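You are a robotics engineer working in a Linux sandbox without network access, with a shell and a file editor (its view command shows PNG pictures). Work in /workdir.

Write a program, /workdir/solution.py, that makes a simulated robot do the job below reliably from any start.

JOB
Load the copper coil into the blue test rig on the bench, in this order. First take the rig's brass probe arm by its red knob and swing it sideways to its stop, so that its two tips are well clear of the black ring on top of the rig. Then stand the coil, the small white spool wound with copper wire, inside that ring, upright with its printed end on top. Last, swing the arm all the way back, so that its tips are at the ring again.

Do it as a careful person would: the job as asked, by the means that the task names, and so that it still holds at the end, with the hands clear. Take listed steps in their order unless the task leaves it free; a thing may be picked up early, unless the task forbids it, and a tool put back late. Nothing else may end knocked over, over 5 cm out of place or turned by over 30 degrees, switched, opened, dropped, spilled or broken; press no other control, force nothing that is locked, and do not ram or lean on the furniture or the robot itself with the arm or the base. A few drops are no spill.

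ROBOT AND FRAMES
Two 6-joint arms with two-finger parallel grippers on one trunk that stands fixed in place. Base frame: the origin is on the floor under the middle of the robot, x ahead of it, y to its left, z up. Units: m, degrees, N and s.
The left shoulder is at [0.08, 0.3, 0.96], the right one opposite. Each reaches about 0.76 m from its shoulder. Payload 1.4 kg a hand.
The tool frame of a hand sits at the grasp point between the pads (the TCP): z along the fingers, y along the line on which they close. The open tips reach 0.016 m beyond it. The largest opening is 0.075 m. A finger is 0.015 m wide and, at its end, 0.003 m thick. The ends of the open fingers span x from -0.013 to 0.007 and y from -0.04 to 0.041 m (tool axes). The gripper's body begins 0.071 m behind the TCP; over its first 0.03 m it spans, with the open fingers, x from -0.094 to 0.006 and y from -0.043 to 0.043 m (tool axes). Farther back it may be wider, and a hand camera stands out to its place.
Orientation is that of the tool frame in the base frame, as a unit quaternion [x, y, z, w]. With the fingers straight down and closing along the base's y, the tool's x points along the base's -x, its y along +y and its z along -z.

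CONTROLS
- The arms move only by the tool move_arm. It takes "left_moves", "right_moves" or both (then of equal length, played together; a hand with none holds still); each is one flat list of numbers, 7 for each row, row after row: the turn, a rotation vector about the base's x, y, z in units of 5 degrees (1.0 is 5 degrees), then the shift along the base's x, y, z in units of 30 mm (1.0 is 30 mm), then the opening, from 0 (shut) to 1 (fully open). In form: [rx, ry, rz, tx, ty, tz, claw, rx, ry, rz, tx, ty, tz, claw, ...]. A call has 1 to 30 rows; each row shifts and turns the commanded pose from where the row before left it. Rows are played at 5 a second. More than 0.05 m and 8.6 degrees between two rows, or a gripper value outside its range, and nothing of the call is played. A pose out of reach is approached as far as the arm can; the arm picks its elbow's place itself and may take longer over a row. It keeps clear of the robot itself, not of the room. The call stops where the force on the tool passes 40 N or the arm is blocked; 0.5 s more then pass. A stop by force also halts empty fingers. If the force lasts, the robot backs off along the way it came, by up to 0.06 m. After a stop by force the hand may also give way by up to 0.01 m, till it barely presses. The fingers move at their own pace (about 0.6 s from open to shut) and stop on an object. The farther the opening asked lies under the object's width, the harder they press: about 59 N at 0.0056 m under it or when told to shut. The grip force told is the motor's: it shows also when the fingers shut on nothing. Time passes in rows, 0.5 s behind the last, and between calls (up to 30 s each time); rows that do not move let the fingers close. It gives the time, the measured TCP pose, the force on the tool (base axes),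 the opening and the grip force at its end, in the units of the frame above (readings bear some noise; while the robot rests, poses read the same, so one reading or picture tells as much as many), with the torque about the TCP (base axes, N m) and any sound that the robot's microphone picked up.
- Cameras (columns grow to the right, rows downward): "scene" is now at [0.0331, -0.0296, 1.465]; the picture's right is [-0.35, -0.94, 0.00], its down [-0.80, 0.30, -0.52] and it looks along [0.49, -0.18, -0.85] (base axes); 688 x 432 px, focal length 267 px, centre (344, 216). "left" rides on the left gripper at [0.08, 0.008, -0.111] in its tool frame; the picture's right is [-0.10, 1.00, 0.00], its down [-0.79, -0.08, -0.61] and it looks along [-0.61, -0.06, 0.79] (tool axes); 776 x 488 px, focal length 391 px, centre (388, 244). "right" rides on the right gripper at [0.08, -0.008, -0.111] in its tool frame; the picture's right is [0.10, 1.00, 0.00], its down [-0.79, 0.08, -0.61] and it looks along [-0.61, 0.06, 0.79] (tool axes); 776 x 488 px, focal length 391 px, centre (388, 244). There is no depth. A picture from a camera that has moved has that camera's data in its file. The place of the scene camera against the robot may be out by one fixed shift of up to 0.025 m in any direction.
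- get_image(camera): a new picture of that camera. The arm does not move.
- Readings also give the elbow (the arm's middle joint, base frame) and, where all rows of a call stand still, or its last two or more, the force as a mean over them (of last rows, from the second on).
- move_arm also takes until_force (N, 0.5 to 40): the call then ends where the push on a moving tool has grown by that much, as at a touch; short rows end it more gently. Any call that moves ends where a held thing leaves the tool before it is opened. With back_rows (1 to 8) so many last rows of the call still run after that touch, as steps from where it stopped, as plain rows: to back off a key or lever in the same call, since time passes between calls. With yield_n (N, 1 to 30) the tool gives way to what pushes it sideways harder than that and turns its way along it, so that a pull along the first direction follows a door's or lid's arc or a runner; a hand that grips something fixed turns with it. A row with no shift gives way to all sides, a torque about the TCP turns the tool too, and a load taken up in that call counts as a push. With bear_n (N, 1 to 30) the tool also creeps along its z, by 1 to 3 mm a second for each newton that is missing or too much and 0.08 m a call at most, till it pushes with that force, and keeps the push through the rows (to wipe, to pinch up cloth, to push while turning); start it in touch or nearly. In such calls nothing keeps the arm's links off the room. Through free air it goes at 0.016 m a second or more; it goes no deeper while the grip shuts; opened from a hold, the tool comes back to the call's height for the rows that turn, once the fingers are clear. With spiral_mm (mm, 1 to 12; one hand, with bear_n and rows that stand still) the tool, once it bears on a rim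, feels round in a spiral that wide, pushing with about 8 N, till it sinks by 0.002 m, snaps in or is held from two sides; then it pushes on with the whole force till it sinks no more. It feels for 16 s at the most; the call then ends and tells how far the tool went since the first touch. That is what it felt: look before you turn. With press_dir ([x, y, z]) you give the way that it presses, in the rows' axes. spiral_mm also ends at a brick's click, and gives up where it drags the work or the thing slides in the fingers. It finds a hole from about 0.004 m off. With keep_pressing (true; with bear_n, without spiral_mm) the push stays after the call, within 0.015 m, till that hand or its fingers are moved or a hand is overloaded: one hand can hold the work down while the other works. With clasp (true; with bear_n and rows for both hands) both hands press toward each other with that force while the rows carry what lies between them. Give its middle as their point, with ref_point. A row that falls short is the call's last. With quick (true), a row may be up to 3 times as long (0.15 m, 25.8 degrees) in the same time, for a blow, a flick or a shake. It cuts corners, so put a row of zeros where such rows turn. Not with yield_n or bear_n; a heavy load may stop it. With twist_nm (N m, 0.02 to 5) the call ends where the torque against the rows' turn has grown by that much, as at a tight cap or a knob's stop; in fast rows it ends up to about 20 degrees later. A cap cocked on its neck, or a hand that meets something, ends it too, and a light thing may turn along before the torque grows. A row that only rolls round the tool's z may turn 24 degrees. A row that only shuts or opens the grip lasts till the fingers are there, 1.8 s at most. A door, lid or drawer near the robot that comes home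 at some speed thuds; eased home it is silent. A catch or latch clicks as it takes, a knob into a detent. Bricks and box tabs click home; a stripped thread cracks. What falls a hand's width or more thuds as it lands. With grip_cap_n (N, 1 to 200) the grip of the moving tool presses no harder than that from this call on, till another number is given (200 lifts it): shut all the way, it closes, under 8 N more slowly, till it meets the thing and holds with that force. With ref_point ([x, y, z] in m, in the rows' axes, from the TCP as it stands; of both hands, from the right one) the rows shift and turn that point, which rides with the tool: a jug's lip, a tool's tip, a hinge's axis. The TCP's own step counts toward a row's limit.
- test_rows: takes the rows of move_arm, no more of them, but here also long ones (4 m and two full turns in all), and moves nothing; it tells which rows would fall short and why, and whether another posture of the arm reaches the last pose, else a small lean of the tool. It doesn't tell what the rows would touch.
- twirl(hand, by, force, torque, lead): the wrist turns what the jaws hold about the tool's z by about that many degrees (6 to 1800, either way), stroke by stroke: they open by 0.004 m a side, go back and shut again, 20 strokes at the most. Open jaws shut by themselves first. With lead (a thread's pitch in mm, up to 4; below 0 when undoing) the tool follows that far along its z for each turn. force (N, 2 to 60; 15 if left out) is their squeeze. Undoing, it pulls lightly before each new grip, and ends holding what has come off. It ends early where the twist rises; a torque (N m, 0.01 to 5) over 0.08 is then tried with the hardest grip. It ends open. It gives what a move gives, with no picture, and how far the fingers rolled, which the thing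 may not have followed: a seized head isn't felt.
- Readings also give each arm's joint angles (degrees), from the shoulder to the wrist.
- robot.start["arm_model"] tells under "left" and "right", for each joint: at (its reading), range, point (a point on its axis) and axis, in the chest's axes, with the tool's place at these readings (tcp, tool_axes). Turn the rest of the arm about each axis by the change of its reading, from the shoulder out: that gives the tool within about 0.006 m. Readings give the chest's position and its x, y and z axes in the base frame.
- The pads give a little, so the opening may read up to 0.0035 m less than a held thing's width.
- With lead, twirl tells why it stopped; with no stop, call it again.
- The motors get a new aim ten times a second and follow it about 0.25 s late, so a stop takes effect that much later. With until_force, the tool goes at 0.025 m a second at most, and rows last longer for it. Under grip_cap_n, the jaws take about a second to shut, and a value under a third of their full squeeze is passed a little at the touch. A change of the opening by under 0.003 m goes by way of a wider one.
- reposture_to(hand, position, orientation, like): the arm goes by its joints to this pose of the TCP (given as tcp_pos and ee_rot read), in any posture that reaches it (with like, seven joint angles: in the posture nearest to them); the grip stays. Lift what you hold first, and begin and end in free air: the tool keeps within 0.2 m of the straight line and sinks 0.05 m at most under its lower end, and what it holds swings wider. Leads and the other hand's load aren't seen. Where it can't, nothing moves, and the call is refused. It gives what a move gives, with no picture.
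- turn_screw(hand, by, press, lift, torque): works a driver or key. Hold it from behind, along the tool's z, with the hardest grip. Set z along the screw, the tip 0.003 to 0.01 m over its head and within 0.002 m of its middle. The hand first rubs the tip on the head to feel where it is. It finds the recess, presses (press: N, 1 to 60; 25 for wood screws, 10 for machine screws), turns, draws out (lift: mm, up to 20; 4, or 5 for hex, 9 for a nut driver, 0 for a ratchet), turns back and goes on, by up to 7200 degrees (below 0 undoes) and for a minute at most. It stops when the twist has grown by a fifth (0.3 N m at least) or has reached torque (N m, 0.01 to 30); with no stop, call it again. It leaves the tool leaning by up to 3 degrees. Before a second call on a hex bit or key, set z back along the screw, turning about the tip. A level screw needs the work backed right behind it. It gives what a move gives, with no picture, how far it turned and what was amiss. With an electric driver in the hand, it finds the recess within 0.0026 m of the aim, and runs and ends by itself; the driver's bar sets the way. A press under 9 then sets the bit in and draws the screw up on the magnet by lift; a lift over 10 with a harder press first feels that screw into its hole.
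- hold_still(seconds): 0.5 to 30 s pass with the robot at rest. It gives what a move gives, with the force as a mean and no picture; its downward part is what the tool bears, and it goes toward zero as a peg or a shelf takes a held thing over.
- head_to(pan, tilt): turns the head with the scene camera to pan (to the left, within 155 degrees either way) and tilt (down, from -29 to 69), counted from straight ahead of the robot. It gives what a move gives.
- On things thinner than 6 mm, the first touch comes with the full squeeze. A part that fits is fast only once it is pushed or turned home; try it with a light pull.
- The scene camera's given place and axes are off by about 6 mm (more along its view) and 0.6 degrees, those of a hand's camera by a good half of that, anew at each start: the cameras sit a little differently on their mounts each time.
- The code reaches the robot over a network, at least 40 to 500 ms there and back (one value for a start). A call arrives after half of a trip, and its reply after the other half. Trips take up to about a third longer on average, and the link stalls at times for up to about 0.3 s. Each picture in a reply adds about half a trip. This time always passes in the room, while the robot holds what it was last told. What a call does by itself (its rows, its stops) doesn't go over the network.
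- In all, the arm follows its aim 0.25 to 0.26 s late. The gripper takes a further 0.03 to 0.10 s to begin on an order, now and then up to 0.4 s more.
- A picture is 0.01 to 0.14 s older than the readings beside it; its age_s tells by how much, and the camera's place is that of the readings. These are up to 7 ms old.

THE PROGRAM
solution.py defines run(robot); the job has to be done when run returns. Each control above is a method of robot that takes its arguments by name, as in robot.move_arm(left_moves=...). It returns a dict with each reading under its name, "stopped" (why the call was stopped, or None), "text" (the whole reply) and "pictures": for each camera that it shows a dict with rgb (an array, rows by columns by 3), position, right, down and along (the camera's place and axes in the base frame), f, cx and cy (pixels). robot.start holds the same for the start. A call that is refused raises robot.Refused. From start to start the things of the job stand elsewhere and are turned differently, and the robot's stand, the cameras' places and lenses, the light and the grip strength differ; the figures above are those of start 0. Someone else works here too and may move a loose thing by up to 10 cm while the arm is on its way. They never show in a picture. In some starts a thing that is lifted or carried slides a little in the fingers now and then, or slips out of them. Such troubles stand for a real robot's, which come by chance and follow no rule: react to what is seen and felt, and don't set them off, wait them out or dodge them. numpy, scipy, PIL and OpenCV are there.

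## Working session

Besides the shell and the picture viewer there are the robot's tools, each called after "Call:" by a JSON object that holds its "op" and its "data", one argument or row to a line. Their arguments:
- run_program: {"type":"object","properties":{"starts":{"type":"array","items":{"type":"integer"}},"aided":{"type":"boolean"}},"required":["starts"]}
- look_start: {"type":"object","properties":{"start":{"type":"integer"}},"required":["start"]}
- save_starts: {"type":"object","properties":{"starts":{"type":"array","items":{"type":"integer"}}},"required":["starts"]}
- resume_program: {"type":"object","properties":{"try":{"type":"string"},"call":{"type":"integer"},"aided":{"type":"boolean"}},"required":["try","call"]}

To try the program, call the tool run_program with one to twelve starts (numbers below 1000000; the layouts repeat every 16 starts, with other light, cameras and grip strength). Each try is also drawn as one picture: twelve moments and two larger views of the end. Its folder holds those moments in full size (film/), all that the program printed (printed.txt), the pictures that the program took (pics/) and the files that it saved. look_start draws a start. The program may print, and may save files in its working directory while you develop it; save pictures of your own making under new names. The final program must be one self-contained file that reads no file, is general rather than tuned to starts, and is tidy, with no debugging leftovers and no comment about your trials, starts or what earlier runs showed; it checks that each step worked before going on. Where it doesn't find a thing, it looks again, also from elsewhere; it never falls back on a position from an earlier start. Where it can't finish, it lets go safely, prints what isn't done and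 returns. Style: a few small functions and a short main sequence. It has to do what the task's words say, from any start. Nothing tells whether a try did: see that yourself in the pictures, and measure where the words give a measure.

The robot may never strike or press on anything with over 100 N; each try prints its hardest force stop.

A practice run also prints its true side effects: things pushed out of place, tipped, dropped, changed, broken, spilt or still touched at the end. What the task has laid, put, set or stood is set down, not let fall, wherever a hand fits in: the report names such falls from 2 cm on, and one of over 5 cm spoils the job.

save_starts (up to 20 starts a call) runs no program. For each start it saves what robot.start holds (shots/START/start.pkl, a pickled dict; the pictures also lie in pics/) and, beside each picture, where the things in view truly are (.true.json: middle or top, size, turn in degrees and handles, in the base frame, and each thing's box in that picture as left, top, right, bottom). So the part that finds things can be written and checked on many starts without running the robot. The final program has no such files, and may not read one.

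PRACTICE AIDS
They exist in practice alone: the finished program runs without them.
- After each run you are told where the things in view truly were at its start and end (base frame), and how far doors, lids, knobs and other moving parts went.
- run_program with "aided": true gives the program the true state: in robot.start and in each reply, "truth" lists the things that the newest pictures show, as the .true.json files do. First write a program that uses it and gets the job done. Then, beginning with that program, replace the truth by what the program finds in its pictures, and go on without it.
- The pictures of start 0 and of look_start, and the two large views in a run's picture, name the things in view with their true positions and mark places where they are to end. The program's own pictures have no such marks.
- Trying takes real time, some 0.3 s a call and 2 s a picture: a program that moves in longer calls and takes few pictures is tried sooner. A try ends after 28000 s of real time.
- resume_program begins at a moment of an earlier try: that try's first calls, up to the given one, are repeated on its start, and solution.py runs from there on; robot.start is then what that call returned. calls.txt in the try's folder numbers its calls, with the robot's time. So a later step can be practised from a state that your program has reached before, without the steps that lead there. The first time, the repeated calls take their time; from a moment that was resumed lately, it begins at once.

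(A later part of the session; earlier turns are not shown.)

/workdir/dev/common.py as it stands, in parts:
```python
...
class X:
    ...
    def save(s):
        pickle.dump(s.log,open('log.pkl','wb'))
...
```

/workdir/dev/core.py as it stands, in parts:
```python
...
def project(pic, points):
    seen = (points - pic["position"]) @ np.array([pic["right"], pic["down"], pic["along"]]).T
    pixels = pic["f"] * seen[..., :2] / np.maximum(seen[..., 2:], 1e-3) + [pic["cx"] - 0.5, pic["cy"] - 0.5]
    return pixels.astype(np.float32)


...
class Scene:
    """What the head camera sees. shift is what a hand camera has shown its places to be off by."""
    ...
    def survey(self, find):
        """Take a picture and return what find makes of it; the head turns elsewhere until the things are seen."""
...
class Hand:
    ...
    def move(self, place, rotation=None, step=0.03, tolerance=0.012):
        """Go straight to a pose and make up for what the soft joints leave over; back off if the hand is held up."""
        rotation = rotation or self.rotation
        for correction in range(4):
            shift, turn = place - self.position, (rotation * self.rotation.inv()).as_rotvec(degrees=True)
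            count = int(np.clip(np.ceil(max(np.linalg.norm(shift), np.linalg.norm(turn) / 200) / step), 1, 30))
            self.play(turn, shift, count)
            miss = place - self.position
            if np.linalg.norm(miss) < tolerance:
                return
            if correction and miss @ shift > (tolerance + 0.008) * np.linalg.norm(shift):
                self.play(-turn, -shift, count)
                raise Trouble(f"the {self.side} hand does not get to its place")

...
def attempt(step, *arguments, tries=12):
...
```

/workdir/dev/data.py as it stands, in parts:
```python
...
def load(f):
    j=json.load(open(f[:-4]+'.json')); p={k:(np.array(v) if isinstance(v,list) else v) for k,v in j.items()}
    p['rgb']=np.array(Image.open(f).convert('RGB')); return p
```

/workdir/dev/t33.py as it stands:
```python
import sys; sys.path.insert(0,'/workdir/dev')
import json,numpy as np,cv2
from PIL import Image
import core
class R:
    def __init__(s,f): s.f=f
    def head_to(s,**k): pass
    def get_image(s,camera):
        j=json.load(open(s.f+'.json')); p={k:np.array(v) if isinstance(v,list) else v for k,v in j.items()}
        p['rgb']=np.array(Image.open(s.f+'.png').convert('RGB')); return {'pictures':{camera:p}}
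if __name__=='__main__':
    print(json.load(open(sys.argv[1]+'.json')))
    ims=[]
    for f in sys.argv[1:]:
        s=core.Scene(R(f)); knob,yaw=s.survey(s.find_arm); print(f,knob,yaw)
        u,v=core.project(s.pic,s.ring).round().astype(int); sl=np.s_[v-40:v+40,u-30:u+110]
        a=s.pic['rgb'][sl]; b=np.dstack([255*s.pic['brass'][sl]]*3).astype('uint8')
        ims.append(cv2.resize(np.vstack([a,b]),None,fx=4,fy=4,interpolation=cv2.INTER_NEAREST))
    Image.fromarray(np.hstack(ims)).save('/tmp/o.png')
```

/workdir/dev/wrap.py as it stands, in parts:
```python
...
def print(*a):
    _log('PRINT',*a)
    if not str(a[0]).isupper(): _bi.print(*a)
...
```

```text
truly, at the start (base frame, m): driver test rig contact arm middle [0.577, -0.2, 0.969], turned to 60.0 degrees (shut 0.0, open 60.0); inductor coil middle [0.448, 0.016, 0.874], turned -66.0 degrees; driver test rig cradle top [0.6, -0.05, 0.935], turned -90.0 degrees; capacitor middle [0.38, 0.305, 0.872], turned -90.0 degrees; capacitor middle [0.38, 0.21, 0.874], turned -90.0 degrees; coil winder crank middle [0.39, -0.565, 0.956], turned to 0.0 degrees (shut 0.0, open 360.0); power resistor middle [0.38, 0.4, 0.867], turned -90.0 degrees; coil winder reset button middle [0.421, -0.485, 0.89], slid to -0.0 (shut 0.0, open 0.004); coil winder chuck middle [0.485, -0.54, 0.995], turned to 0.0 degrees (shut 0.0, open 360.0); woofer middle [0.44, -0.31, 0.895], turned -90.0 degrees; component meter range dial middle [0.56, 0.33, 0.9], turned to 0.0 degrees (shut 0.0, open 120.0); component meter power switch middle [0.558, 0.272, 0.895], turned to -25.0 degrees (shut -25.0, open 25.0); sleeved lead middle [0.38, 0.559, 0.865], turned -90.0 degrees; sleeved lead middle [0.42, 0.559, 0.865], turned -90.0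 degrees; driver test rig power switch middle [0.468, -0.16, 0.888], turned to -25.0 degrees (shut -25.0, open 25.0); coil winder supply spool middle [0.65, -0.54, 0.943], turned to 0.0 degrees (shut 0.0, open 360.0)
truly, at the end (base frame, m): driver test rig contact arm middle [0.577, -0.2, 0.969], turned to 60.0 degrees (shut 0.0, open 60.0); inductor coil middle [0.599, -0.051, 0.949], turned -22.0 degrees; driver test rig cradle top [0.6, -0.05, 0.935], turned -90.0 degrees; woofer middle [0.44, -0.31, 0.895], turned -90.0 degrees; capacitor middle [0.38, 0.305, 0.872], turned -90.0 degrees; power resistor middle [0.38, 0.4, 0.867], turned -90.0 degrees; coil winder chuck middle [0.485, -0.54, 0.995], turned to 0.0 degrees (shut 0.0, open 360.0); coil winder crank middle [0.39, -0.565, 0.956], turned to 0.0 degrees (shut 0.0, open 360.0); coil winder reset button middle [0.421, -0.485, 0.89], slid to -0.0 (shut 0.0, open 0.004); capacitor middle [0.38, 0.21, 0.874], turned -90.0 degrees; component meter range dial middle [0.56, 0.33, 0.9], turned to 0.0 degrees (shut 0.0, open 120.0); sleeved lead middle [0.38, 0.559, 0.865], turned -90.0 degrees; component meter power switch middle [0.558, 0.272, 0.895], turned to -25.0 degrees (shut -25.0, open 25.0); sleeved lead middle [0.42, 0.559, 0.865], turned -90.0 degrees; driver test rig power switch middle [0.468, -0.16, 0.888], turned to -25.0 degrees (shut -25.0, open 25.0); driver test rig sweep button middle [0.471, -0.12, 0.893], slid to -0.0 (shut 0.0, open 0.004)
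truly, parts that move: driver test rig contact arm turns from 0 (shut) to 60 (open) degrees: 60 at the start, -0 to 60 on the way, 60 at the end; coil winder crank turns from 0 (shut) to 360 (open) degrees: 0 at the start, 0 to 0 on the way, 0 at the end; coil winder reset button slides from 0 (shut) to 4 (open) mm: -0 at the start, -0 to -0 on the way, -0 at the end; coil winder chuck turns from 0 (shut) to 360 (open) degrees: 0 at the start, 0 to 0 on the way, 0 at the end; component meter range dial turns from 0 (shut) to 120 (open) degrees: 0 at the start, 0 to 0 on the way, 0 at the end; component meter power switch turns from -25 (shut) to 25 (open) degrees: -25 at the start, -25 to -25 on the way, -25 at the end; driver test rig power switch turns from -25 (shut) to 25 (open) degrees: -25 at the start, -25 to -25 on the way, -25 at the end; coil winder supply spool turns from 0 (shut) to 360 (open) degrees: 0 at the start, 0 to 0 on the way, 0 at the end

start 3010: the program ran to its end; ended at 141 s after 76 calls; force stops 0; side effects: none; picture: runs/026_start3010/film.png
truly, at the start (base frame, m): driver test rig contact arm middle [0.577, -0.15, 0.969], turned to 60.0 degrees (shut 0.0, open 60.0); inductor coil middle [0.444, 0.003, 0.874], turned -117.0 degrees; driver test rig cradle top [0.6, 0.0, 0.935], turned -90.0 degrees; capacitor middle [0.38, 0.26, 0.874], turned -90.0 degrees; capacitor middle [0.38, 0.355, 0.872], turned -90.0 degrees; power resistor middle [0.38, 0.45, 0.867], turned -90.0 degrees; coil winder crank middle [0.39, -0.515, 0.956], turned to 0.0 degrees (shut 0.0, open 360.0); woofer middle [0.44, -0.26, 0.895], turned -90.0 degrees; coil winder chuck middle [0.485, -0.49, 0.995], turned to 0.0 degrees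 (shut 0.0, open 360.0); component meter power switch middle [0.558, 0.322, 0.895], turned to -25.0 degrees (shut -25.0, open 25.0); component meter range dial middle [0.56, 0.38, 0.9], turned to 0.0 degrees (shut 0.0, open 120.0); sleeved lead middle [0.38, 0.609, 0.865], turned -90.0 degrees; driver test rig power switch middle [0.468, -0.11, 0.888], turned to -25.0 degrees (shut -25.0, open 25.0); sleeved lead middle [0.42, 0.609, 0.865], turned -90.0 degrees; driver test rig sweep button middle [0.471, -0.07, 0.893], slid to -0.0 (shut 0.0, open 0.004); woofer middle [0.64, -0.26, 0.895], turned -90.0 degrees
truly, at the end (base frame, m): driver test rig contact arm middle [0.577, -0.15, 0.969], turned to 60.0 degrees (shut 0.0, open 60.0); inductor coil middle [0.602, 0.002, 0.949], turned -155.0 degrees; driver test rig cradle top [0.6, 0.0, 0.935], turned -90.0 degrees; coil winder crank middle [0.39, -0.515, 0.956], turned to 0.0 degrees (shut 0.0, open 360.0); coil winder chuck middle [0.485, -0.49, 0.995], turned to 0.0 degrees (shut 0.0, open 360.0); coil winder reset button middle [0.421, -0.435, 0.89], slid to -0.0 (shut 0.0, open 0.004); woofer middle [0.44, -0.26, 0.895], turned -90.0 degrees; capacitor middle [0.38, 0.355, 0.872], turned -90.0 degrees; capacitor middle [0.38, 0.26, 0.874], turned -90.0 degrees; power resistor middle [0.38, 0.45, 0.867], turned -90.0 degrees; component meter range dial middle [0.56, 0.38, 0.9], turned to 0.0 degrees (shut 0.0, open 120.0); component meter power switch middle [0.558, 0.322, 0.895], turned to -25.0 degrees (shut -25.0, open 25.0); driver test rig power switch middle [0.468, -0.11, 0.888], turned to -25.0 degrees (shut -25.0, open 25.0); sleeved lead middle [0.38, 0.609, 0.865], turned -90.0 degrees; coil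 winder supply spool middle [0.65, -0.49, 0.943], turned to 0.0 degrees (shut 0.0, open 360.0); sleeved lead middle [0.42, 0.609, 0.865], turned -90.0 degrees
truly, parts that move: driver test rig contact arm turns from 0 (shut) to 60 (open) degrees: 60 at the start, -0 to 60 on the way, 60 at the end; coil winder crank turns from 0 (shut) to 360 (open) degrees: 0 at the start, 0 to 0 on the way, 0 at the end; coil winder chuck turns from 0 (shut) to 360 (open) degrees: 0 at the start, 0 to 0 on the way, 0 at the end; component meter power switch turns from -25 (shut) to 25 (open) degrees: -25 at the start, -25 to -25 on the way, -25 at the end; component meter range dial turns from 0 (shut) to 120 (open) degrees: 0 at the start, 0 to 0 on the way, 0 at the end; driver test rig power switch turns from -25 (shut) to 25 (open) degrees: -25 at the start, -25 to -25 on the way, -25 at the end; driver test rig sweep button slides from 0 (shut) to 4 (open) mm: -0 at the start, -0 to -0 on the way, -0 at the end; coil winder supply spool turns from 0 (shut) to 360 (open) degrees: 0 at the start, 0 to 0 on the way, 0 at the end

start 3011: the program ran to its end; ended at 281 s after 150 calls; force stops 0; side effects: none; picture: runs/026_start3011/film.png
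truly, at the start (base frame, m): driver test rig contact arm middle [0.577, -0.15, 0.969], turned to 60.0 degrees (shut 0.0, open 60.0); inductor coil middle [0.394, -0.046, 0.874], turned -31.0 degrees; driver test rig cradle top [0.6, 0.0, 0.935], turned -90.0 degrees; capacitor middle [0.38, 0.26, 0.874], turned -90.0 degrees; capacitor middle [0.38, 0.355, 0.872], turned -90.0 degrees; power resistor middle [0.38, 0.45, 0.867], turned -90.0 degrees; coil winder crank middle [0.39, -0.515, 0.956], turned to 0.0 degrees (shut 0.0, open 360.0); woofer middle [0.44, -0.26, 0.895], turned -90.0 degrees; component meter power switch middle [0.558, 0.322, 0.895], turned to -25.0 degrees (shut -25.0, open 25.0); component meter range dial middle [0.56, 0.38, 0.9], turned to 0.0 degrees (shut 0.0, open 120.0); driver test rig power switch middle [0.468, -0.11, 0.888], turned to -25.0 degrees (shut -25.0, open 25.0); driver test rig sweep button middle [0.471, -0.07, 0.893], slid to -0.0 (shut 0.0, open 0.004); woofer middle [0.64, -0.26, 0.895], turned -90.0 degrees; coil winder supply spool middle [0.65, -0.49, 0.943], turned to 0.0 degrees (shut 0.0, open 360.0); crossover drawer middle [0.504, -0.66, 0.73], slid to 0.0 (shut 0.0, open 0.38); jack drawer middle [0.504, 0.62, 0.73], slid to 0.0 (shut 0.0, open 0.38)
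truly, at the end (base frame, m): driver test rig contact arm middle [0.577, -0.15, 0.969], turned to 60.0 degrees (shut 0.0, open 60.0); inductor coil middle [0.599, -0.001, 0.949], turned -78.0 degrees; driver test rig cradle top [0.6, 0.0, 0.935], turned -90.0 degrees; coil winder crank middle [0.39, -0.515, 0.956], turned to 0.0 degrees (shut 0.0, open 360.0); coil winder chuck middle [0.485, -0.49, 0.995], turned to 0.0 degrees (shut 0.0, open 360.0); capacitor middle [0.38, 0.355, 0.872], turned -90.0 degrees; coil winder reset button middle [0.421, -0.435, 0.89], slid to -0.0 (shut 0.0, open 0.004); woofer middle [0.44, -0.26, 0.895], turned -90.0 degrees; capacitor middle [0.38, 0.26, 0.874], turned -90.0 degrees; power resistor middle [0.38, 0.45, 0.867], turned -90.0 degrees; component meter range dial middle [0.56, 0.38, 0.9], turned to 0.0 degrees (shut 0.0, open 120.0); component meter power switch middle [0.558, 0.322, 0.895], turned to -25.0 degrees (shut -25.0, open 25.0); sleeved lead middle [0.38, 0.609, 0.865], turned -90.0 degrees; sleeved lead middle [0.42, 0.609, 0.865], turned -90.0 degrees; driver test rig power switch middle [0.468, -0.11, 0.888], turned to -25.0 degrees (shut -25.0, open 25.0); woofer middle [0.64, -0.26, 0.895], turned -90.0 degrees
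truly, parts that move: driver test rig contact arm turns from 0 (shut) to 60 (open) degrees: 60 at the start, -0 to 60 on the way, 60 at the end; coil winder crank turns from 0 (shut) to 360 (open) degrees: 0 at the start, 0 to 0 on the way, 0 at the end; component meter power switch turns from -25 (shut) to 25 (open) degrees: -25 at the start, -25 to -25 on the way, -25 at the end; component meter range dial turns from 0 (shut) to 120 (open) degrees: 0 at the start, 0 to 0 on the way, 0 at the end; driver test rig power switch turns from -25 (shut) to 25 (open) degrees: -25 at the start, -25 to -25 on the way, -25 at the end; driver test rig sweep button slides from 0 (shut) to 4 (open) mm: -0 at the start, -0 to -0 on the way, -0 at the end; coil winder supply spool turns from 0 (shut) to 360 (open) degrees: 0 at the start, 0 to 0 on the way, 0 at the end; crossover drawer slides from 0 (shut) to 380 (open) mm: 0 at the start, 0 to 0 on the way, 0 at the end
Trying again: the left hand does not get to its place.
Trying again: the left hand does not get to its place.
```

```bash
cd /workdir; cat > dev/t38.py <<'EOF'
import sys; sys.path.insert(0,'/workdir/dev')
import numpy as np,core,glob,cv2
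from core import *
from t33 import R
from PIL import Image, ImageDraw
ims=[]
for d in sorted(glob.glob('/workdir/runs/'+sys.argv[1])):
    p=sorted(glob.glob(d+'/pics/*scene.png'))[-1]
    s=Scene(R(p[:-4])); s.survey(s.find_arm)
    u,v=core.project(s.pic,s.ring).round().astype(int)
    im=Image.fromarray(s.pic['rgb'][v-32:v+28,u-30:u+70]).resize((400,240),Image.LANCZOS); ImageDraw.Draw(im).text((4,4),d[-4:],fill=(255,255,0)); ims.append(np.array(im))
while len(ims)%3: ims.append(ims[0]*0)
Image.fromarray(np.vstack([np.hstack(ims[i:i+3]) for i in range(0,len(ims),3)])).save('/tmp/o.png')
EOF
python dev/t38.py '026_*'; ls runs/026_start3011/pics/*.png | sed 's/.*\///' | tr '\n' ' '; head -3 runs/026_start3011/calls.txt
```

```text
000_left.png 000_right.png 000_scene.png 003_left.png 007_right.png 009_scene.png 011_scene.png 013_right.png 016_right.png 018_right.png 030_scene.png 032_scene.png 034_left.png 037_left.png 041_left.png 043_left.png 047_left.png 056_left.png 058_left.png 078_scene.png 080_left.png 083_left.png 087_left.png 089_left.png 092_left.png 102_left.png 122_scene.png 124_left.png 127_left.png 130_left.png 132_left.png 134_left.png 142_left.png 148_left.png 150_left.png 158_scene.png 160_scene.png 162_right.png 164_right.png 167_right.png 178_scene.png 1 1.7 s move_arm
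2 3.7 s move_arm
3 4.0 s get_image
```

View /tmp/o.png

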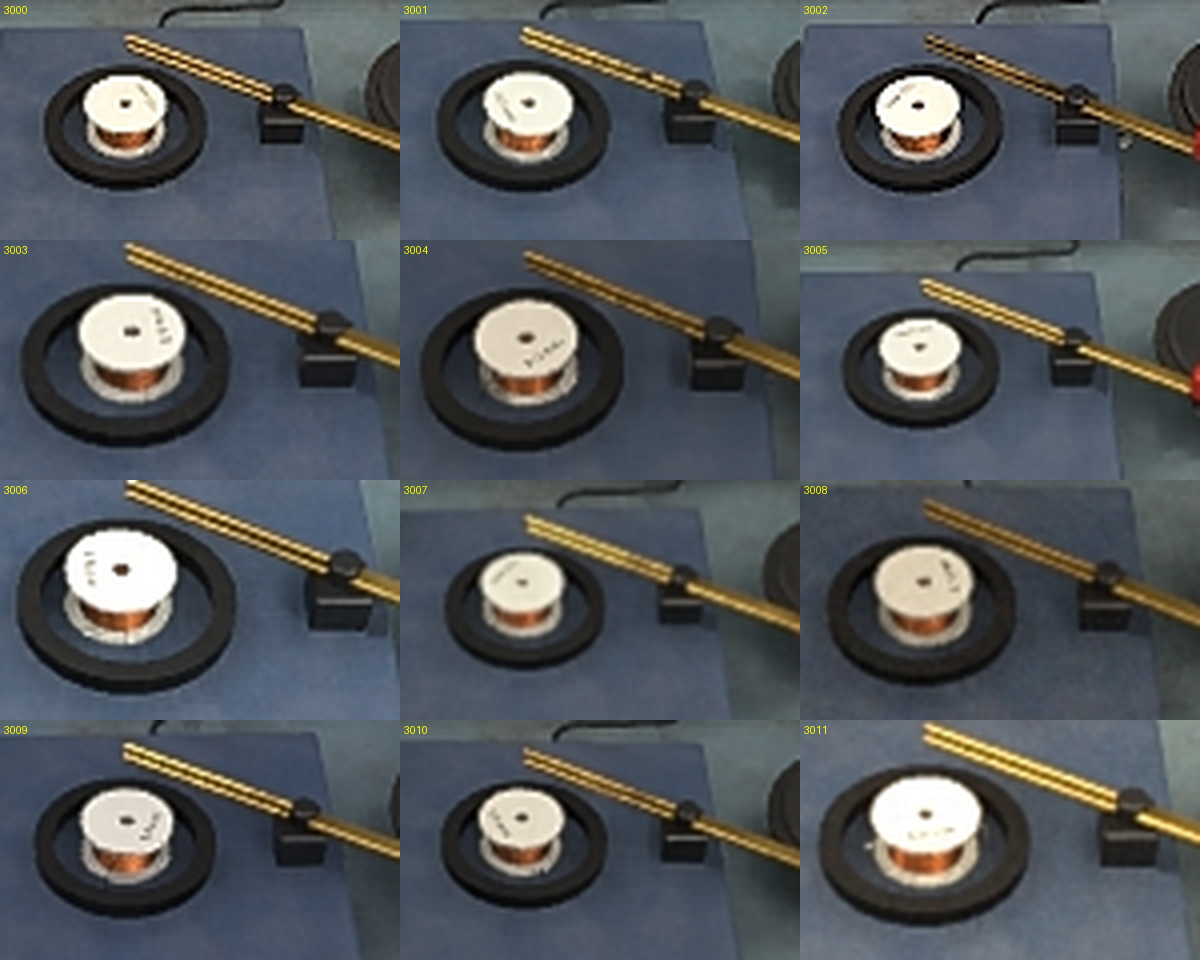

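View /workdir/runs/026_start3011/film.png

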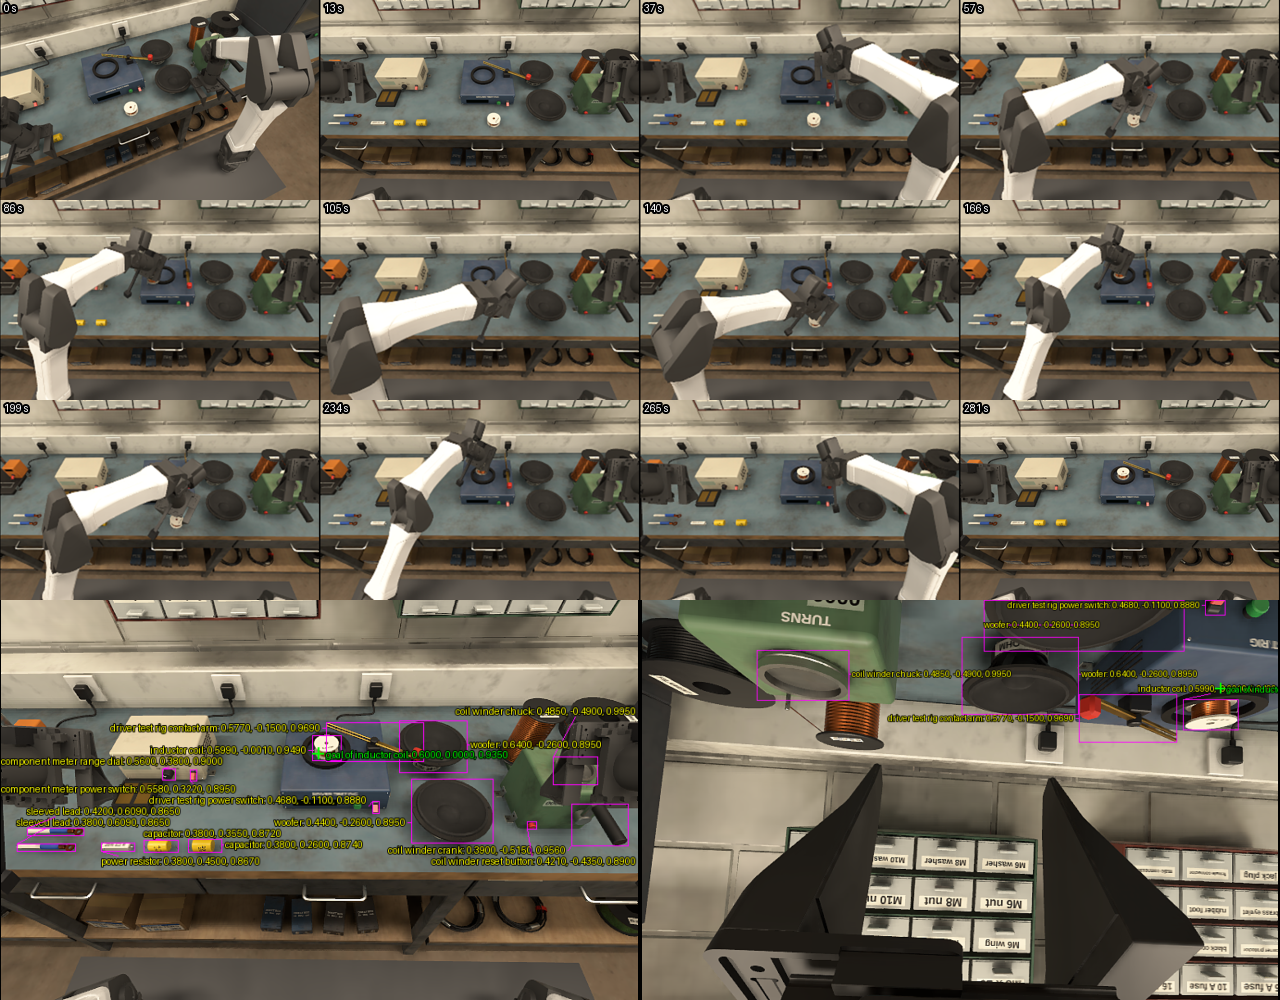

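```bash
cd /workdir; cat > dev/resume_h2.py <<'EOF'


def run(robot):
    left, right, scene = Hand(robot, "left"), Hand(robot, "right"), Scene(robot)
    attempt(left.calibrate); attempt(right.calibrate)
    _, clear = scene.survey(scene.find_arm)
    scene.rig_yaw = clear
    attempt(swing_arm, right, scene, scene.rig_yaw, -1)
    attempt(load_coil, (left, right), scene, [])
EOF
sed -i "s/ex=\[l for l in out\['text'\].split('\\\\n') if not l.startswith(('time','left_','right_','chest','head pan')) and 'joints allow' not in l\]/ex=[l for l in out['text'].split('\\\\n') if not l.startswith(('time','left_','right_','chest','head pan'))]/" dev/wrap.py; grep -c "joints allow" dev/wrap.py; cat dev/core.py dev/resume_h2.py dev/wrap.py > solution.py; sed -n 24,68p runs/026_start3011/calls.txt | tr '\n' ';'; python - <<'EOF'
import json,numpy as np
for n in ('056','058','102','142','148','150'):
    j=json.load(open(f'/workdir/runs/026_start3011/pics/{n}_left.json')); print(n,np.round(j['position'],3),np.round(j['along'],2))
EOF
```

```text
0
24 40.9 s head_to;25 41.2 s get_image;26 42.8 s head_to;27 43.1 s get_image;28 47.1 s move_arm;29 47.3 s get_image;30 57.2 s move_arm;31 57.5 s get_image;32 68.1 s move_arm;33 69.0 s move_arm;34 69.3 s get_image;35 71.5 s move_arm;36 71.8 s get_image;37 74.1 s move_arm;38 75.1 s move_arm;39 75.4 s get_image;40 77.0 s move_arm;41 78.8 s move_arm;42 80.8 s move_arm;43 82.0 s move_arm;44 84.6 s move_arm;45 86.4 s move_arm;46 86.7 s get_image;47 90.4 s move_arm;48 90.7 s get_image;49 93.0 s move_arm;50 94.2 s move_arm;51 95.2 s move_arm;52 96.3 s move_arm;53 97.4 s move_arm;54 99.0 s move_arm;55 101.3 s move_arm;56 103.9 s move_arm;57 105.0 s move_arm;58 106.9 s move_arm;59 107.9 s move_arm;60 109.2 s move_arm;61 111.0 s move_arm;62 114.8 s move_arm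;63 116.0 s head_to;64 116.3 s get_image;65 120.5 s move_arm;66 120.8 s get_image;67 129.2 s move_arm;68 129.4 s get_image;056 [0.426 0.108 1.011] [ 0.84 -0.54 -0.05]
058 [0.488 0.07  1.012] [ 0.84 -0.54 -0.06]
102 [0.426 0.106 1.011] [ 0.85 -0.53 -0.04]
142 [0.426 0.109 1.01 ] [ 0.85 -0.53 -0.05]
148 [0.486 0.066 1.011] [ 0.84 -0.53 -0.06]
150 [0.482 0.062 1.001] [ 0.84 -0.54 -0.07]
```

Call:
{"op": "resume_program", "data": {
  "try": "runs/026_start3011",
  "call": 25
}}

```text
start 3011: the program ran to its end; ended at 146 s after 65 calls; force stops 0; side effects: none; picture: runs/027_start3011/film.png
truly, at the start (base frame, m): driver test rig contact arm middle [0.577, -0.15, 0.969], turned to 60.0 degrees (shut 0.0, open 60.0); inductor coil middle [0.394, -0.046, 0.874], turned -31.0 degrees; driver test rig cradle top [0.6, 0.0, 0.935], turned -90.0 degrees; capacitor middle [0.38, 0.26, 0.874], turned -90.0 degrees; capacitor middle [0.38, 0.355, 0.872], turned -90.0 degrees; power resistor middle [0.38, 0.45, 0.867], turned -90.0 degrees; coil winder crank middle [0.39, -0.515, 0.956], turned to 0.0 degrees (shut 0.0, open 360.0); woofer middle [0.44, -0.26, 0.895], turned -90.0 degrees; component meter power switch middle [0.558, 0.322, 0.895], turned to -25.0 degrees (shut -25.0, open 25.0); component meter range dial middle [0.56, 0.38, 0.9], turned to 0.0 degrees (shut 0.0, open 120.0); driver test rig power switch middle [0.468, -0.11, 0.888], turned to -25.0 degrees (shut -25.0, open 25.0); driver test rig sweep button middle [0.471, -0.07, 0.893], slid to -0.0 (shut 0.0, open 0.004); woofer middle [0.64, -0.26, 0.895], turned -90.0 degrees; coil winder supply spool middle [0.65, -0.49, 0.943], turned to 0.0 degrees (shut 0.0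, open 360.0); crossover drawer middle [0.504, -0.66, 0.73], slid to 0.0 (shut 0.0, open 0.38); jack drawer middle [0.504, 0.62, 0.73], slid to 0.0 (shut 0.0, open 0.38)
truly, at the end (base frame, m): driver test rig contact arm middle [0.554, -0.11, 0.969], turned to 0.0 degrees (shut 0.0, open 60.0); inductor coil middle [0.599, -0.001, 0.949], turned -46.0 degrees; driver test rig cradle top [0.6, 0.0, 0.935], turned -90.0 degrees; coil winder crank middle [0.39, -0.515, 0.956], turned to 0.0 degrees (shut 0.0, open 360.0); coil winder chuck middle [0.485, -0.49, 0.995], turned to 0.0 degrees (shut 0.0, open 360.0); capacitor middle [0.38, 0.355, 0.872], turned -90.0 degrees; woofer middle [0.44, -0.26, 0.895], turned -90.0 degrees; coil winder reset button middle [0.421, -0.435, 0.89], slid to -0.0 (shut 0.0, open 0.004); capacitor middle [0.38, 0.26, 0.874], turned -90.0 degrees; power resistor middle [0.38, 0.45, 0.867], turned -90.0 degrees; component meter range dial middle [0.56, 0.38, 0.9], turned to 0.0 degrees (shut 0.0, open 120.0); component meter power switch middle [0.558, 0.322, 0.895], turned to -25.0 degrees (shut -25.0, open 25.0); sleeved lead middle [0.38, 0.609, 0.865], turned -90.0 degrees; driver test rig power switch middle [0.468, -0.11, 0.888], turned to -25.0 degrees (shut -25.0, open 25.0); sleeved lead middle [0.42, 0.609, 0.865], turned -90.0 degrees; woofer middle [0.64, -0.26, 0.895], turned -90.0 degrees
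truly, parts that move: driver test rig contact arm turns from 0 (shut) to 60 (open) degrees: 60 at the start, -0 to 60 on the way, 0 at the end; coil winder crank turns from 0 (shut) to 360 (open) degrees: 0 at the start, 0 to 0 on the way, 0 at the end; component meter power switch turns from -25 (shut) to 25 (open) degrees: -25 at the start, -25 to -25 on the way, -25 at the end; component meter range dial turns from 0 (shut) to 120 (open) degrees: 0 at the start, 0 to 0 on the way, 0 at the end; driver test rig power switch turns from -25 (shut) to 25 (open) degrees: -25 at the start, -25 to -25 on the way, -25 at the end; driver test rig sweep button slides from 0 (shut) to 4 (open) mm: -0 at the start, -0 to -0 on the way, -0 at the end; coil winder supply spool turns from 0 (shut) to 360 (open) degrees: 0 at the start, 0 to 0 on the way, 0 at the end; crossover drawer slides from 0 (shut) to 380 (open) mm: 0 at the start, 0 to 0 on the way, 0 at the end
```

```bash
cd /workdir; awk '/LOOK/{f=1} f' runs/027_start3011/dev.txt | sed -n 9,40p | cut -c1-210
```

```text
   FIT coil's winding #10 at=[393, -61, 888] d=[-1, 2, 0] tilt=[-7, -6] score=0.83
45 t=114.7 l n=2 p=[389, -61, 894] yaw=-16 lean=51 F=[1, -3, 2] w=0.0751 left joints allow a turn about the tool's z of: [150.0, -90.0]
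46 t=116.7 l n=2 p=[389, -61, 894] yaw=-16 lean=51 F=[-1, 2, 1] w=0.0549 left joints allow a turn about the tool's z of: [150.0, -90.0]
47 t=118.7 l n=6 p=[372, -58, 973] yaw=-16 lean=48 F=[0, 0, -4] w=0.0547 left joints allow a turn about the tool's z of: [150.0, -90.0]
48 t=119.9 l n=2 p=[373, -60, 996] yaw=-16 lean=51 F=[2, -1, -2] w=0.0547 left joints allow a turn about the tool's z of: [150.0, -90.0]
49 t=122.5 l n=9 p=[464, 77, 998] yaw=-28 lean=51 F=[0, -1, -1] w=0.0547 left joints allow a turn about the tool's z of: [120.0, -120.0]
50 t=124.5 l n=6 p=[553, 30, 1002] yaw=-29 lean=52 F=[-8, 4, -4] w=0.0547 left joints allow a turn about the tool's z of: [120.0, -120.0]
   FIT coil's winding #11 at=[556, 28, 995] d=[0, -1, -1] tilt=[-6, -1] score=0.87
   FIT ring #12 at=[605, -8, 950] d=[-1, -8, 15] tilt=[-4, -2] score=0.52
52 t=128.1 l n=6 p=[603, -2, 1000] yaw=-29 lean=51 F=[-10, 6, -5] w=0.0547 left joints allow a turn about the tool's z of: [120.0, -120.0]
   FIT coil's winding #13 at=[606, -4, 993] d=[0, -1, -1] tilt=[-5, 0] score=0.87
   FIT ring #14 at=[602, -14, 949] d=[-4, -6, -2] tilt=[-4, -2] score=0.46
54 t=130.9 l n=2 p=[597, -10, 982] yaw=-29 lean=50 F=[-5, 4, -1] w=0.0547 left joints allow a turn about the tool's z of: [120.0, -120.0]
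55 t=131.9 l n=1 p=[598, -10, 984] yaw=-28 lean=50 F=[7, -4, 2] w=0.0547 left joints allow a turn about the tool's z of: [120.0, -110.0]
56 t=132.9 l n=1 p=[598, -10, 979] yaw=-29 lean=51 F=[7, -4, 0] w=0.0547 left joints allow a turn about the tool's z of: [120.0, -120.0]
57 t=133.9 l n=1 p=[597, -9, 987] yaw=-29 lean=51 F=[2, 0, -2] w=0.0547 left joints allow a turn about the tool's z of: [120.0, -120.0]
   FIT coil's winding #15 at=[600, -12, 979] d=[0, -1, -1] tilt=[-5, 0] score=0.89
   FIT ring #16 at=[601, -11, 949] d=[0, 3, 1] tilt=[-4, -1] score=0.52
59 t=136.7 l n=2 p=[598, -9, 973] yaw=-29 lean=51 F=[9, -5, 1] w=0.0547 left joints allow a turn about the tool's z of: [120.0, -120.0]
60 t=137.9 l n=2 p=[598, -9, 971] yaw=-29 lean=51 F=[13, -8, 1] w=0.0547 left joints allow a turn about the tool's z of: [120.0, -120.0]
61 t=139.1 l n=2 p=[601, -11, 979] yaw=-29 lean=53 F=[7, -3, 1] w=0.0679 left joints allow a turn about the tool's z of: [120.0, -120.0]
62 t=140.3 l n=2 p=[594, -6, 1030] yaw=-29 lean=54 F=[-2, 1, -3] w=0.0679 left joints allow a turn about the tool's z of: [120.0, -120.0]
63 t=144.2 l n=16 p=[331, 362, 1127] yaw=0 lean=50 F=[3, -1, -1] w=0.0749 left joints allow a turn about the tool's z of: [110.0, -140.0]
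   PEAK ring at=[610, 0, 940] score=0.64 second=0.18
   PEAK coil at=[606, 0, 963] score=1.00 second=0.20
```

```bash
cd /workdir; sed -i "s/if not l.startswith(('time','left_','right_','chest','head pan'))\]/if not l.startswith(('time','left_','right_','chest','head pan')) and 'joints allow' not in l]/" dev/wrap.py; grep -c "joints allow" dev/wrap.py; cat dev/core.py dev/wrap.py > solution.py
```

```text
1
```

Call:
{"op": "run_program", "data": {
  "starts": [3011]
}}

```text
start 3011: the program ran to its end; ended at 139 s after 78 calls; force stops 0; side effects: none; picture: runs/028_start3011/film.png
truly, at the start (base frame, m): driver test rig contact arm middle [0.577, -0.15, 0.969], turned to 60.0 degrees (shut 0.0, open 60.0); inductor coil middle [0.394, -0.046, 0.874], turned -31.0 degrees; driver test rig cradle top [0.6, 0.0, 0.935], turned -90.0 degrees; capacitor middle [0.38, 0.26, 0.874], turned -90.0 degrees; capacitor middle [0.38, 0.355, 0.872], turned -90.0 degrees; power resistor middle [0.38, 0.45, 0.867], turned -90.0 degrees; coil winder crank middle [0.39, -0.515, 0.956], turned to 0.0 degrees (shut 0.0, open 360.0); woofer middle [0.44, -0.26, 0.895], turned -90.0 degrees; component meter power switch middle [0.558, 0.322, 0.895], turned to -25.0 degrees (shut -25.0, open 25.0); component meter range dial middle [0.56, 0.38, 0.9], turned to 0.0 degrees (shut 0.0, open 120.0); driver test rig power switch middle [0.468, -0.11, 0.888], turned to -25.0 degrees (shut -25.0, open 25.0); driver test rig sweep button middle [0.471, -0.07, 0.893], slid to -0.0 (shut 0.0, open 0.004); woofer middle [0.64, -0.26, 0.895], turned -90.0 degrees; coil winder supply spool middle [0.65, -0.49, 0.943], turned to 0.0 degrees (shut 0.0, open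 360.0); crossover drawer middle [0.504, -0.66, 0.73], slid to 0.0 (shut 0.0, open 0.38); jack drawer middle [0.504, 0.62, 0.73], slid to 0.0 (shut 0.0, open 0.38)
truly, at the end (base frame, m): driver test rig contact arm middle [0.577, -0.15, 0.969], turned to 60.0 degrees (shut 0.0, open 60.0); inductor coil middle [0.598, -0.001, 0.949], turned -48.0 degrees; driver test rig cradle top [0.6, 0.0, 0.935], turned -90.0 degrees; coil winder crank middle [0.39, -0.515, 0.956], turned to 0.0 degrees (shut 0.0, open 360.0); coil winder chuck middle [0.485, -0.49, 0.995], turned to 0.0 degrees (shut 0.0, open 360.0); capacitor middle [0.38, 0.355, 0.872], turned -90.0 degrees; coil winder reset button middle [0.421, -0.435, 0.89], slid to -0.0 (shut 0.0, open 0.004); woofer middle [0.44, -0.26, 0.895], turned -90.0 degrees; capacitor middle [0.38, 0.26, 0.874], turned -90.0 degrees; power resistor middle [0.38, 0.45, 0.867], turned -90.0 degrees; component meter range dial middle [0.56, 0.38, 0.9], turned to 0.0 degrees (shut 0.0, open 120.0); component meter power switch middle [0.558, 0.322, 0.895], turned to -25.0 degrees (shut -25.0, open 25.0); sleeved lead middle [0.38, 0.609, 0.865], turned -90.0 degrees; driver test rig power switch middle [0.468, -0.11, 0.888], turned to -25.0 degrees (shut -25.0, open 25.0); sleeved lead middle [0.42, 0.609, 0.865], turned -90.0 degrees; woofer middle [0.64, -0.26, 0.895], turned -90.0 degrees
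truly, parts that move: driver test rig contact arm turns from 0 (shut) to 60 (open) degrees: 60 at the start, -0 to 60 on the way, 60 at the end; coil winder crank turns from 0 (shut) to 360 (open) degrees: 0 at the start, 0 to 0 on the way, 0 at the end; component meter power switch turns from -25 (shut) to 25 (open) degrees: -25 at the start, -25 to -25 on the way, -25 at the end; component meter range dial turns from 0 (shut) to 120 (open) degrees: 0 at the start, 0 to 0 on the way, 0 at the end; driver test rig power switch turns from -25 (shut) to 25 (open) degrees: -25 at the start, -25 to -25 on the way, -25 at the end; driver test rig sweep button slides from 0 (shut) to 4 (open) mm: -0 at the start, -0 to -0 on the way, -0 at the end; coil winder supply spool turns from 0 (shut) to 360 (open) degrees: 0 at the start, 0 to 0 on the way, 0 at the end; crossover drawer slides from 0 (shut) to 380 (open) mm: 0 at the start, 0 to 0 on the way, 0 at the end
```

```bash
cd /workdir; awk '/LOOK/{f=1} f' runs/028_start3011/dev.txt | sed -n 9,36p | cut -c1-170
```

```text
   FIT coil's winding #9 at=[392, -62, 888] d=[-1, 2, 0] tilt=[-7, -7] score=0.79
40 t=74.9 l n=3 p=[389, -62, 894] yaw=-16 lean=49 F=[0, -1, 2] w=0.0751
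41 t=76.8 l n=2 p=[389, -61, 893] yaw=-16 lean=49 F=[-2, 3, 1] w=0.0551
42 t=78.8 l n=6 p=[371, -56, 973] yaw=-16 lean=45 F=[-1, 5, -6] w=0.0551
43 t=80.1 l n=2 p=[373, -61, 993] yaw=-15 lean=48 F=[-2, 4, -5] w=0.0544
44 t=82.7 l n=9 p=[456, 82, 1002] yaw=-28 lean=48 F=[-1, -1, -3] w=0.0536
45 t=84.5 l n=5 p=[542, 37, 1001] yaw=-29 lean=50 F=[-3, 4, -1] w=0.0536
   FIT coil's winding #10 at=[545, 35, 993] d=[0, -1, -2] tilt=[-5, -7] score=0.86
   FIT ring #11 at=[605, -9, 950] d=[9, -17, 15] tilt=[-3, -2] score=0.51
47 t=88.5 l n=8 p=[603, -3, 1002] yaw=-29 lean=49 F=[-6, 5, -4] w=0.0536
   FIT coil's winding #12 at=[606, -5, 993] d=[0, -1, -3] tilt=[-3, -7] score=0.87
   FIT ring #13 at=[602, -14, 948] d=[-3, -5, -2] tilt=[-3, -1] score=0.47
49 t=91.2 l n=2 p=[599, -9, 974] yaw=-29 lean=47 F=[10, -5, 1] w=0.0536
50 t=92.4 l n=2 p=[597, -11, 988] yaw=-28 lean=48 F=[14, -7, 2] w=0.0536
   FIT coil's winding #14 at=[600, -13, 979] d=[0, -1, -3] tilt=[-4, -6] score=0.86
   FIT ring #15 at=[601, -13, 949] d=[-1, 1, 1] tilt=[-3, -2] score=0.53
52 t=95.1 l n=2 p=[596, -11, 973] yaw=-28 lean=48 F=[14, -8, 3] w=0.0536
53 t=96.3 l n=2 p=[598, -12, 973] yaw=-29 lean=49 F=[13, -7, 2] w=0.0536
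54 t=97.7 l n=2 p=[598, -12, 973] yaw=-29 lean=49 F=[6, -3, 0] w=0.0677
55 t=99.1 l n=2 p=[590, -7, 1052] yaw=-28 lean=53 F=[-12, 8, -6] w=0.0677
56 t=103.3 l n=16 p=[332, 358, 1112] yaw=-0 lean=49 F=[3, 0, 4] w=0.0745
   PEAK ring at=[602, 6, 940] score=0.66 second=0.18
   PEAK coil at=[596, 6, 963] score=1.00 second=0.22
   PEAK ring at=[602, 8, 940] score=0.65 second=0.18
   PEAK knob at=[498, -100, 978] score=0.99 second=0.00
   PEAK probe arm at=[218, -4, 0] score=0.39 second=0.06
   ARMYAW -1.1
61 t=110.2 r n=11 p=[454, -101, 1048] yaw=-0 lean=46 F=[-6, -6, -5] w=0.0747
```

```bash
cd /workdir; cat > solution.py <<'EOF'
def run(robot):
    s = robot.start
    print("P", s["left_tcp_pos"], s["left_ft_force"], s["left_grip_width"])
EOF
grep -n . runs/026_start3011/calls.txt | sed -n 80,92p | tr '\n' ';'
```

```text
80:80 153.8 s move_arm;81:81 154.9 s move_arm;82:82 157.5 s move_arm;83:83 159.3 s move_arm;84:84 159.6 s get_image;85:85 162.9 s move_arm;86:86 163.9 s move_arm;87:87 164.9 s move_arm;88:88 165.9 s move_arm;89:89 166.9 s move_arm;90:90 168.0 s move_arm;91:91 169.6 s move_arm;92:92 171.5 s move_arm;
```

Call:
{"op": "resume_program", "data": {
  "try": "runs/026_start3011",
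  "call": 49
}}

```text
start 3011: the program ran to its end; ended at 93 s after 0 calls; force stops 0; side effects: test coil is still touched; picture: runs/029_start3011/film.png
truly, at the start (base frame, m): driver test rig contact arm middle [0.577, -0.15, 0.969], turned to 60.0 degrees (shut 0.0, open 60.0); inductor coil middle [0.394, -0.046, 0.874], turned -31.0 degrees; driver test rig cradle top [0.6, 0.0, 0.935], turned -90.0 degrees; capacitor middle [0.38, 0.26, 0.874], turned -90.0 degrees; capacitor middle [0.38, 0.355, 0.872], turned -90.0 degrees; power resistor middle [0.38, 0.45, 0.867], turned -90.0 degrees; coil winder crank middle [0.39, -0.515, 0.956], turned to 0.0 degrees (shut 0.0, open 360.0); woofer middle [0.44, -0.26, 0.895], turned -90.0 degrees; component meter power switch middle [0.558, 0.322, 0.895], turned to -25.0 degrees (shut -25.0, open 25.0); component meter range dial middle [0.56, 0.38, 0.9], turned to 0.0 degrees (shut 0.0, open 120.0); driver test rig power switch middle [0.468, -0.11, 0.888], turned to -25.0 degrees (shut -25.0, open 25.0); driver test rig sweep button middle [0.471, -0.07, 0.893], slid to -0.0 (shut 0.0, open 0.004); woofer middle [0.64, -0.26, 0.895], turned -90.0 degrees; coil winder supply spool middle [0.65, -0.49, 0.943], turned to 0.0 degrees (shut 0.0, open 360.0); crossover drawer middle [0.504, -0.66, 0.73], slid to 0.0 (shut 0.0, open 0.38); jack drawer middle [0.504, 0.62, 0.73], slid to 0.0 (shut 0.0, open 0.38)
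truly, at the end (base frame, m): driver test rig contact arm middle [0.554, -0.11, 0.969], turned to 0.0 degrees (shut 0.0, open 60.0); inductor coil middle [0.599, 0.0, 0.962], turned -45.0 degrees; driver test rig cradle top [0.6, 0.0, 0.935], turned -90.0 degrees; driver test rig sweep button middle [0.471, -0.07, 0.893], slid to -0.0 (shut 0.0, open 0.004); driver test rig power switch middle [0.468, -0.11, 0.888], turned to -25.0 degrees (shut -25.0, open 25.0); coil winder crank middle [0.39, -0.515, 0.956], turned to 0.0 degrees (shut 0.0, open 360.0); driver test rig cord middle [0.802, -0.074, 0.869]; coil winder chuck middle [0.485, -0.49, 0.995], turned to 0.0 degrees (shut 0.0, open 360.0); hand tool drawer middle [0.504, -0.02, 0.73], slid to 0.0 (shut 0.0, open 0.38); woofer middle [0.44, -0.26, 0.895], turned -90.0 degrees; coil winder reset button middle [0.421, -0.435, 0.89], slid to -0.0 (shut 0.0, open 0.004); woofer middle [0.64, -0.26, 0.895], turned -90.0 degrees; driver test rig plug middle [0.857, -0.14, 0.935], turned -90.0 degrees; component meter power switch middle [0.558, 0.322, 0.895], turned to -25.0 degrees (shut -25.0, open 25.0); male connector drawer middle [0.893, 0.076, 1.168], slid to 0.0 (shut 0.0, open 0.125); component meter plug middle [0.857, 0.28, 0.935], turned -90.0 degrees
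truly, parts that move: driver test rig contact arm turns from 0 (shut) to 60 (open) degrees: 60 at the start, 0 to 60 on the way, 0 at the end; coil winder crank turns from 0 (shut) to 360 (open) degrees: 0 at the start, 0 to 0 on the way, 0 at the end; component meter power switch turns from -25 (shut) to 25 (open) degrees: -25 at the start, -25 to -25 on the way, -25 at the end; component meter range dial turns from 0 (shut) to 120 (open) degrees: 0 at the start, 0 to 0 on the way, 0 at the end; driver test rig power switch turns from -25 (shut) to 25 (open) degrees: -25 at the start, -25 to -25 on the way, -25 at the end; driver test rig sweep button slides from 0 (shut) to 4 (open) mm: -0 at the start, -0 to -0 on the way, -0 at the end; coil winder supply spool turns from 0 (shut) to 360 (open) degrees: 0 at the start, 0 to 0 on the way, 0 at the end; crossover drawer slides from 0 (shut) to 380 (open) mm: 0 at the start, 0 to 0 on the way, 0 at the end
P [0.5979, -0.0094, 0.9821] [3.3, -1.2, 0.3] 0.0551
```

Call:
{"op": "resume_program", "data": {
  "try": "runs/026_start3011",
  "call": 50
}}

```text
start 3011: the program ran to its end; ended at 94 s after 0 calls; force stops 0; side effects: test coil is still touched; picture: runs/030_start3011/film.png
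truly, at the start (base frame, m): driver test rig contact arm middle [0.577, -0.15, 0.969], turned to 60.0 degrees (shut 0.0, open 60.0); inductor coil middle [0.394, -0.046, 0.874], turned -31.0 degrees; driver test rig cradle top [0.6, 0.0, 0.935], turned -90.0 degrees; capacitor middle [0.38, 0.26, 0.874], turned -90.0 degrees; capacitor middle [0.38, 0.355, 0.872], turned -90.0 degrees; power resistor middle [0.38, 0.45, 0.867], turned -90.0 degrees; coil winder crank middle [0.39, -0.515, 0.956], turned to 0.0 degrees (shut 0.0, open 360.0); woofer middle [0.44, -0.26, 0.895], turned -90.0 degrees; component meter power switch middle [0.558, 0.322, 0.895], turned to -25.0 degrees (shut -25.0, open 25.0); component meter range dial middle [0.56, 0.38, 0.9], turned to 0.0 degrees (shut 0.0, open 120.0); driver test rig power switch middle [0.468, -0.11, 0.888], turned to -25.0 degrees (shut -25.0, open 25.0); driver test rig sweep button middle [0.471, -0.07, 0.893], slid to -0.0 (shut 0.0, open 0.004); woofer middle [0.64, -0.26, 0.895], turned -90.0 degrees; coil winder supply spool middle [0.65, -0.49, 0.943], turned to 0.0 degrees (shut 0.0, open 360.0); crossover drawer middle [0.504, -0.66, 0.73], slid to 0.0 (shut 0.0, open 0.38); jack drawer middle [0.504, 0.62, 0.73], slid to 0.0 (shut 0.0, open 0.38)
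truly, at the end (base frame, m): driver test rig contact arm middle [0.554, -0.11, 0.969], turned to 0.0 degrees (shut 0.0, open 60.0); inductor coil middle [0.599, -0.002, 0.952], turned -45.0 degrees; driver test rig cradle top [0.6, 0.0, 0.935], turned -90.0 degrees; driver test rig sweep button middle [0.471, -0.07, 0.893], slid to -0.0 (shut 0.0, open 0.004); driver test rig power switch middle [0.468, -0.11, 0.888], turned to -25.0 degrees (shut -25.0, open 25.0); driver test rig cord middle [0.802, -0.074, 0.869]; coil winder crank middle [0.39, -0.515, 0.956], turned to 0.0 degrees (shut 0.0, open 360.0); coil winder chuck middle [0.485, -0.49, 0.995], turned to 0.0 degrees (shut 0.0, open 360.0); hand tool drawer middle [0.504, -0.02, 0.73], slid to 0.0 (shut 0.0, open 0.38); woofer middle [0.44, -0.26, 0.895], turned -90.0 degrees; coil winder reset button middle [0.421, -0.435, 0.89], slid to -0.0 (shut 0.0, open 0.004); woofer middle [0.64, -0.26, 0.895], turned -90.0 degrees; driver test rig plug middle [0.857, -0.14, 0.935], turned -90.0 degrees; male connector drawer middle [0.893, 0.076, 1.168], slid to 0.0 (shut 0.0, open 0.125); component meter plug middle [0.857, 0.28, 0.935], turned -90.0 degrees; coil winder supply spool middle [0.65, -0.49, 0.943], turned to 0.0 degrees (shut 0.0, open 360.0)
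truly, parts that move: driver test rig contact arm turns from 0 (shut) to 60 (open) degrees: 60 at the start, 0 to 60 on the way, 0 at the end; coil winder crank turns from 0 (shut) to 360 (open) degrees: 0 at the start, 0 to 0 on the way, 0 at the end; component meter power switch turns from -25 (shut) to 25 (open) degrees: -25 at the start, -25 to -25 on the way, -25 at the end; component meter range dial turns from 0 (shut) to 120 (open) degrees: 0 at the start, 0 to 0 on the way, 0 at the end; driver test rig power switch turns from -25 (shut) to 25 (open) degrees: -25 at the start, -25 to -25 on the way, -25 at the end; driver test rig sweep button slides from 0 (shut) to 4 (open) mm: -0 at the start, -0 to -0 on the way, -0 at the end; coil winder supply spool turns from 0 (shut) to 360 (open) degrees: 0 at the start, 0 to 0 on the way, 0 at the end; crossover drawer slides from 0 (shut) to 380 (open) mm: 0 at the start, 0 to 0 on the way, 0 at the end
P [0.5981, -0.0109, 0.9729] [-2.3, 1.7, -3.2] 0.0551
```

```bash
cd /workdir; python - <<'EOF'
s=open('dev/core.py').read()
a='''            if correction and miss @ shift > (tolerance + 0.008) * np.linalg.norm(shift):
'''
b='''            length = np.linalg.norm(shift)
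            if correction and min(length, miss @ shift / length) > tolerance + 0.008:
'''
assert s.count(a)==1
s=s.replace(a,b)
open('dev/core.py','w').write(s)
EOF
cp dev/core.py solution.py; cp dev/core.py dev/final_v3.py; awk 'length>120' solution.py; sed -n '342,357p' solution.py
```

```text
    def move(self, place, rotation=None, step=0.03, tolerance=0.012):
        """Go straight to a pose and make up for what the soft joints leave over; back off if the hand is held up."""
        rotation = rotation or self.rotation
        for correction in range(4):
            shift, turn = place - self.position, (rotation * self.rotation.inv()).as_rotvec(degrees=True)
            count = int(np.clip(np.ceil(max(np.linalg.norm(shift), np.linalg.norm(turn) / 200) / step), 1, 30))
            self.play(turn, shift, count)
            miss = place - self.position
            if np.linalg.norm(miss) < tolerance:
                return
            length = np.linalg.norm(shift)
            if correction and min(length, miss @ shift / length) > tolerance + 0.008:
                self.play(-turn, -shift, count)
                raise Trouble(f"the {self.side} hand does not get to its place")

    def grip(self, opening, force=30):
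```

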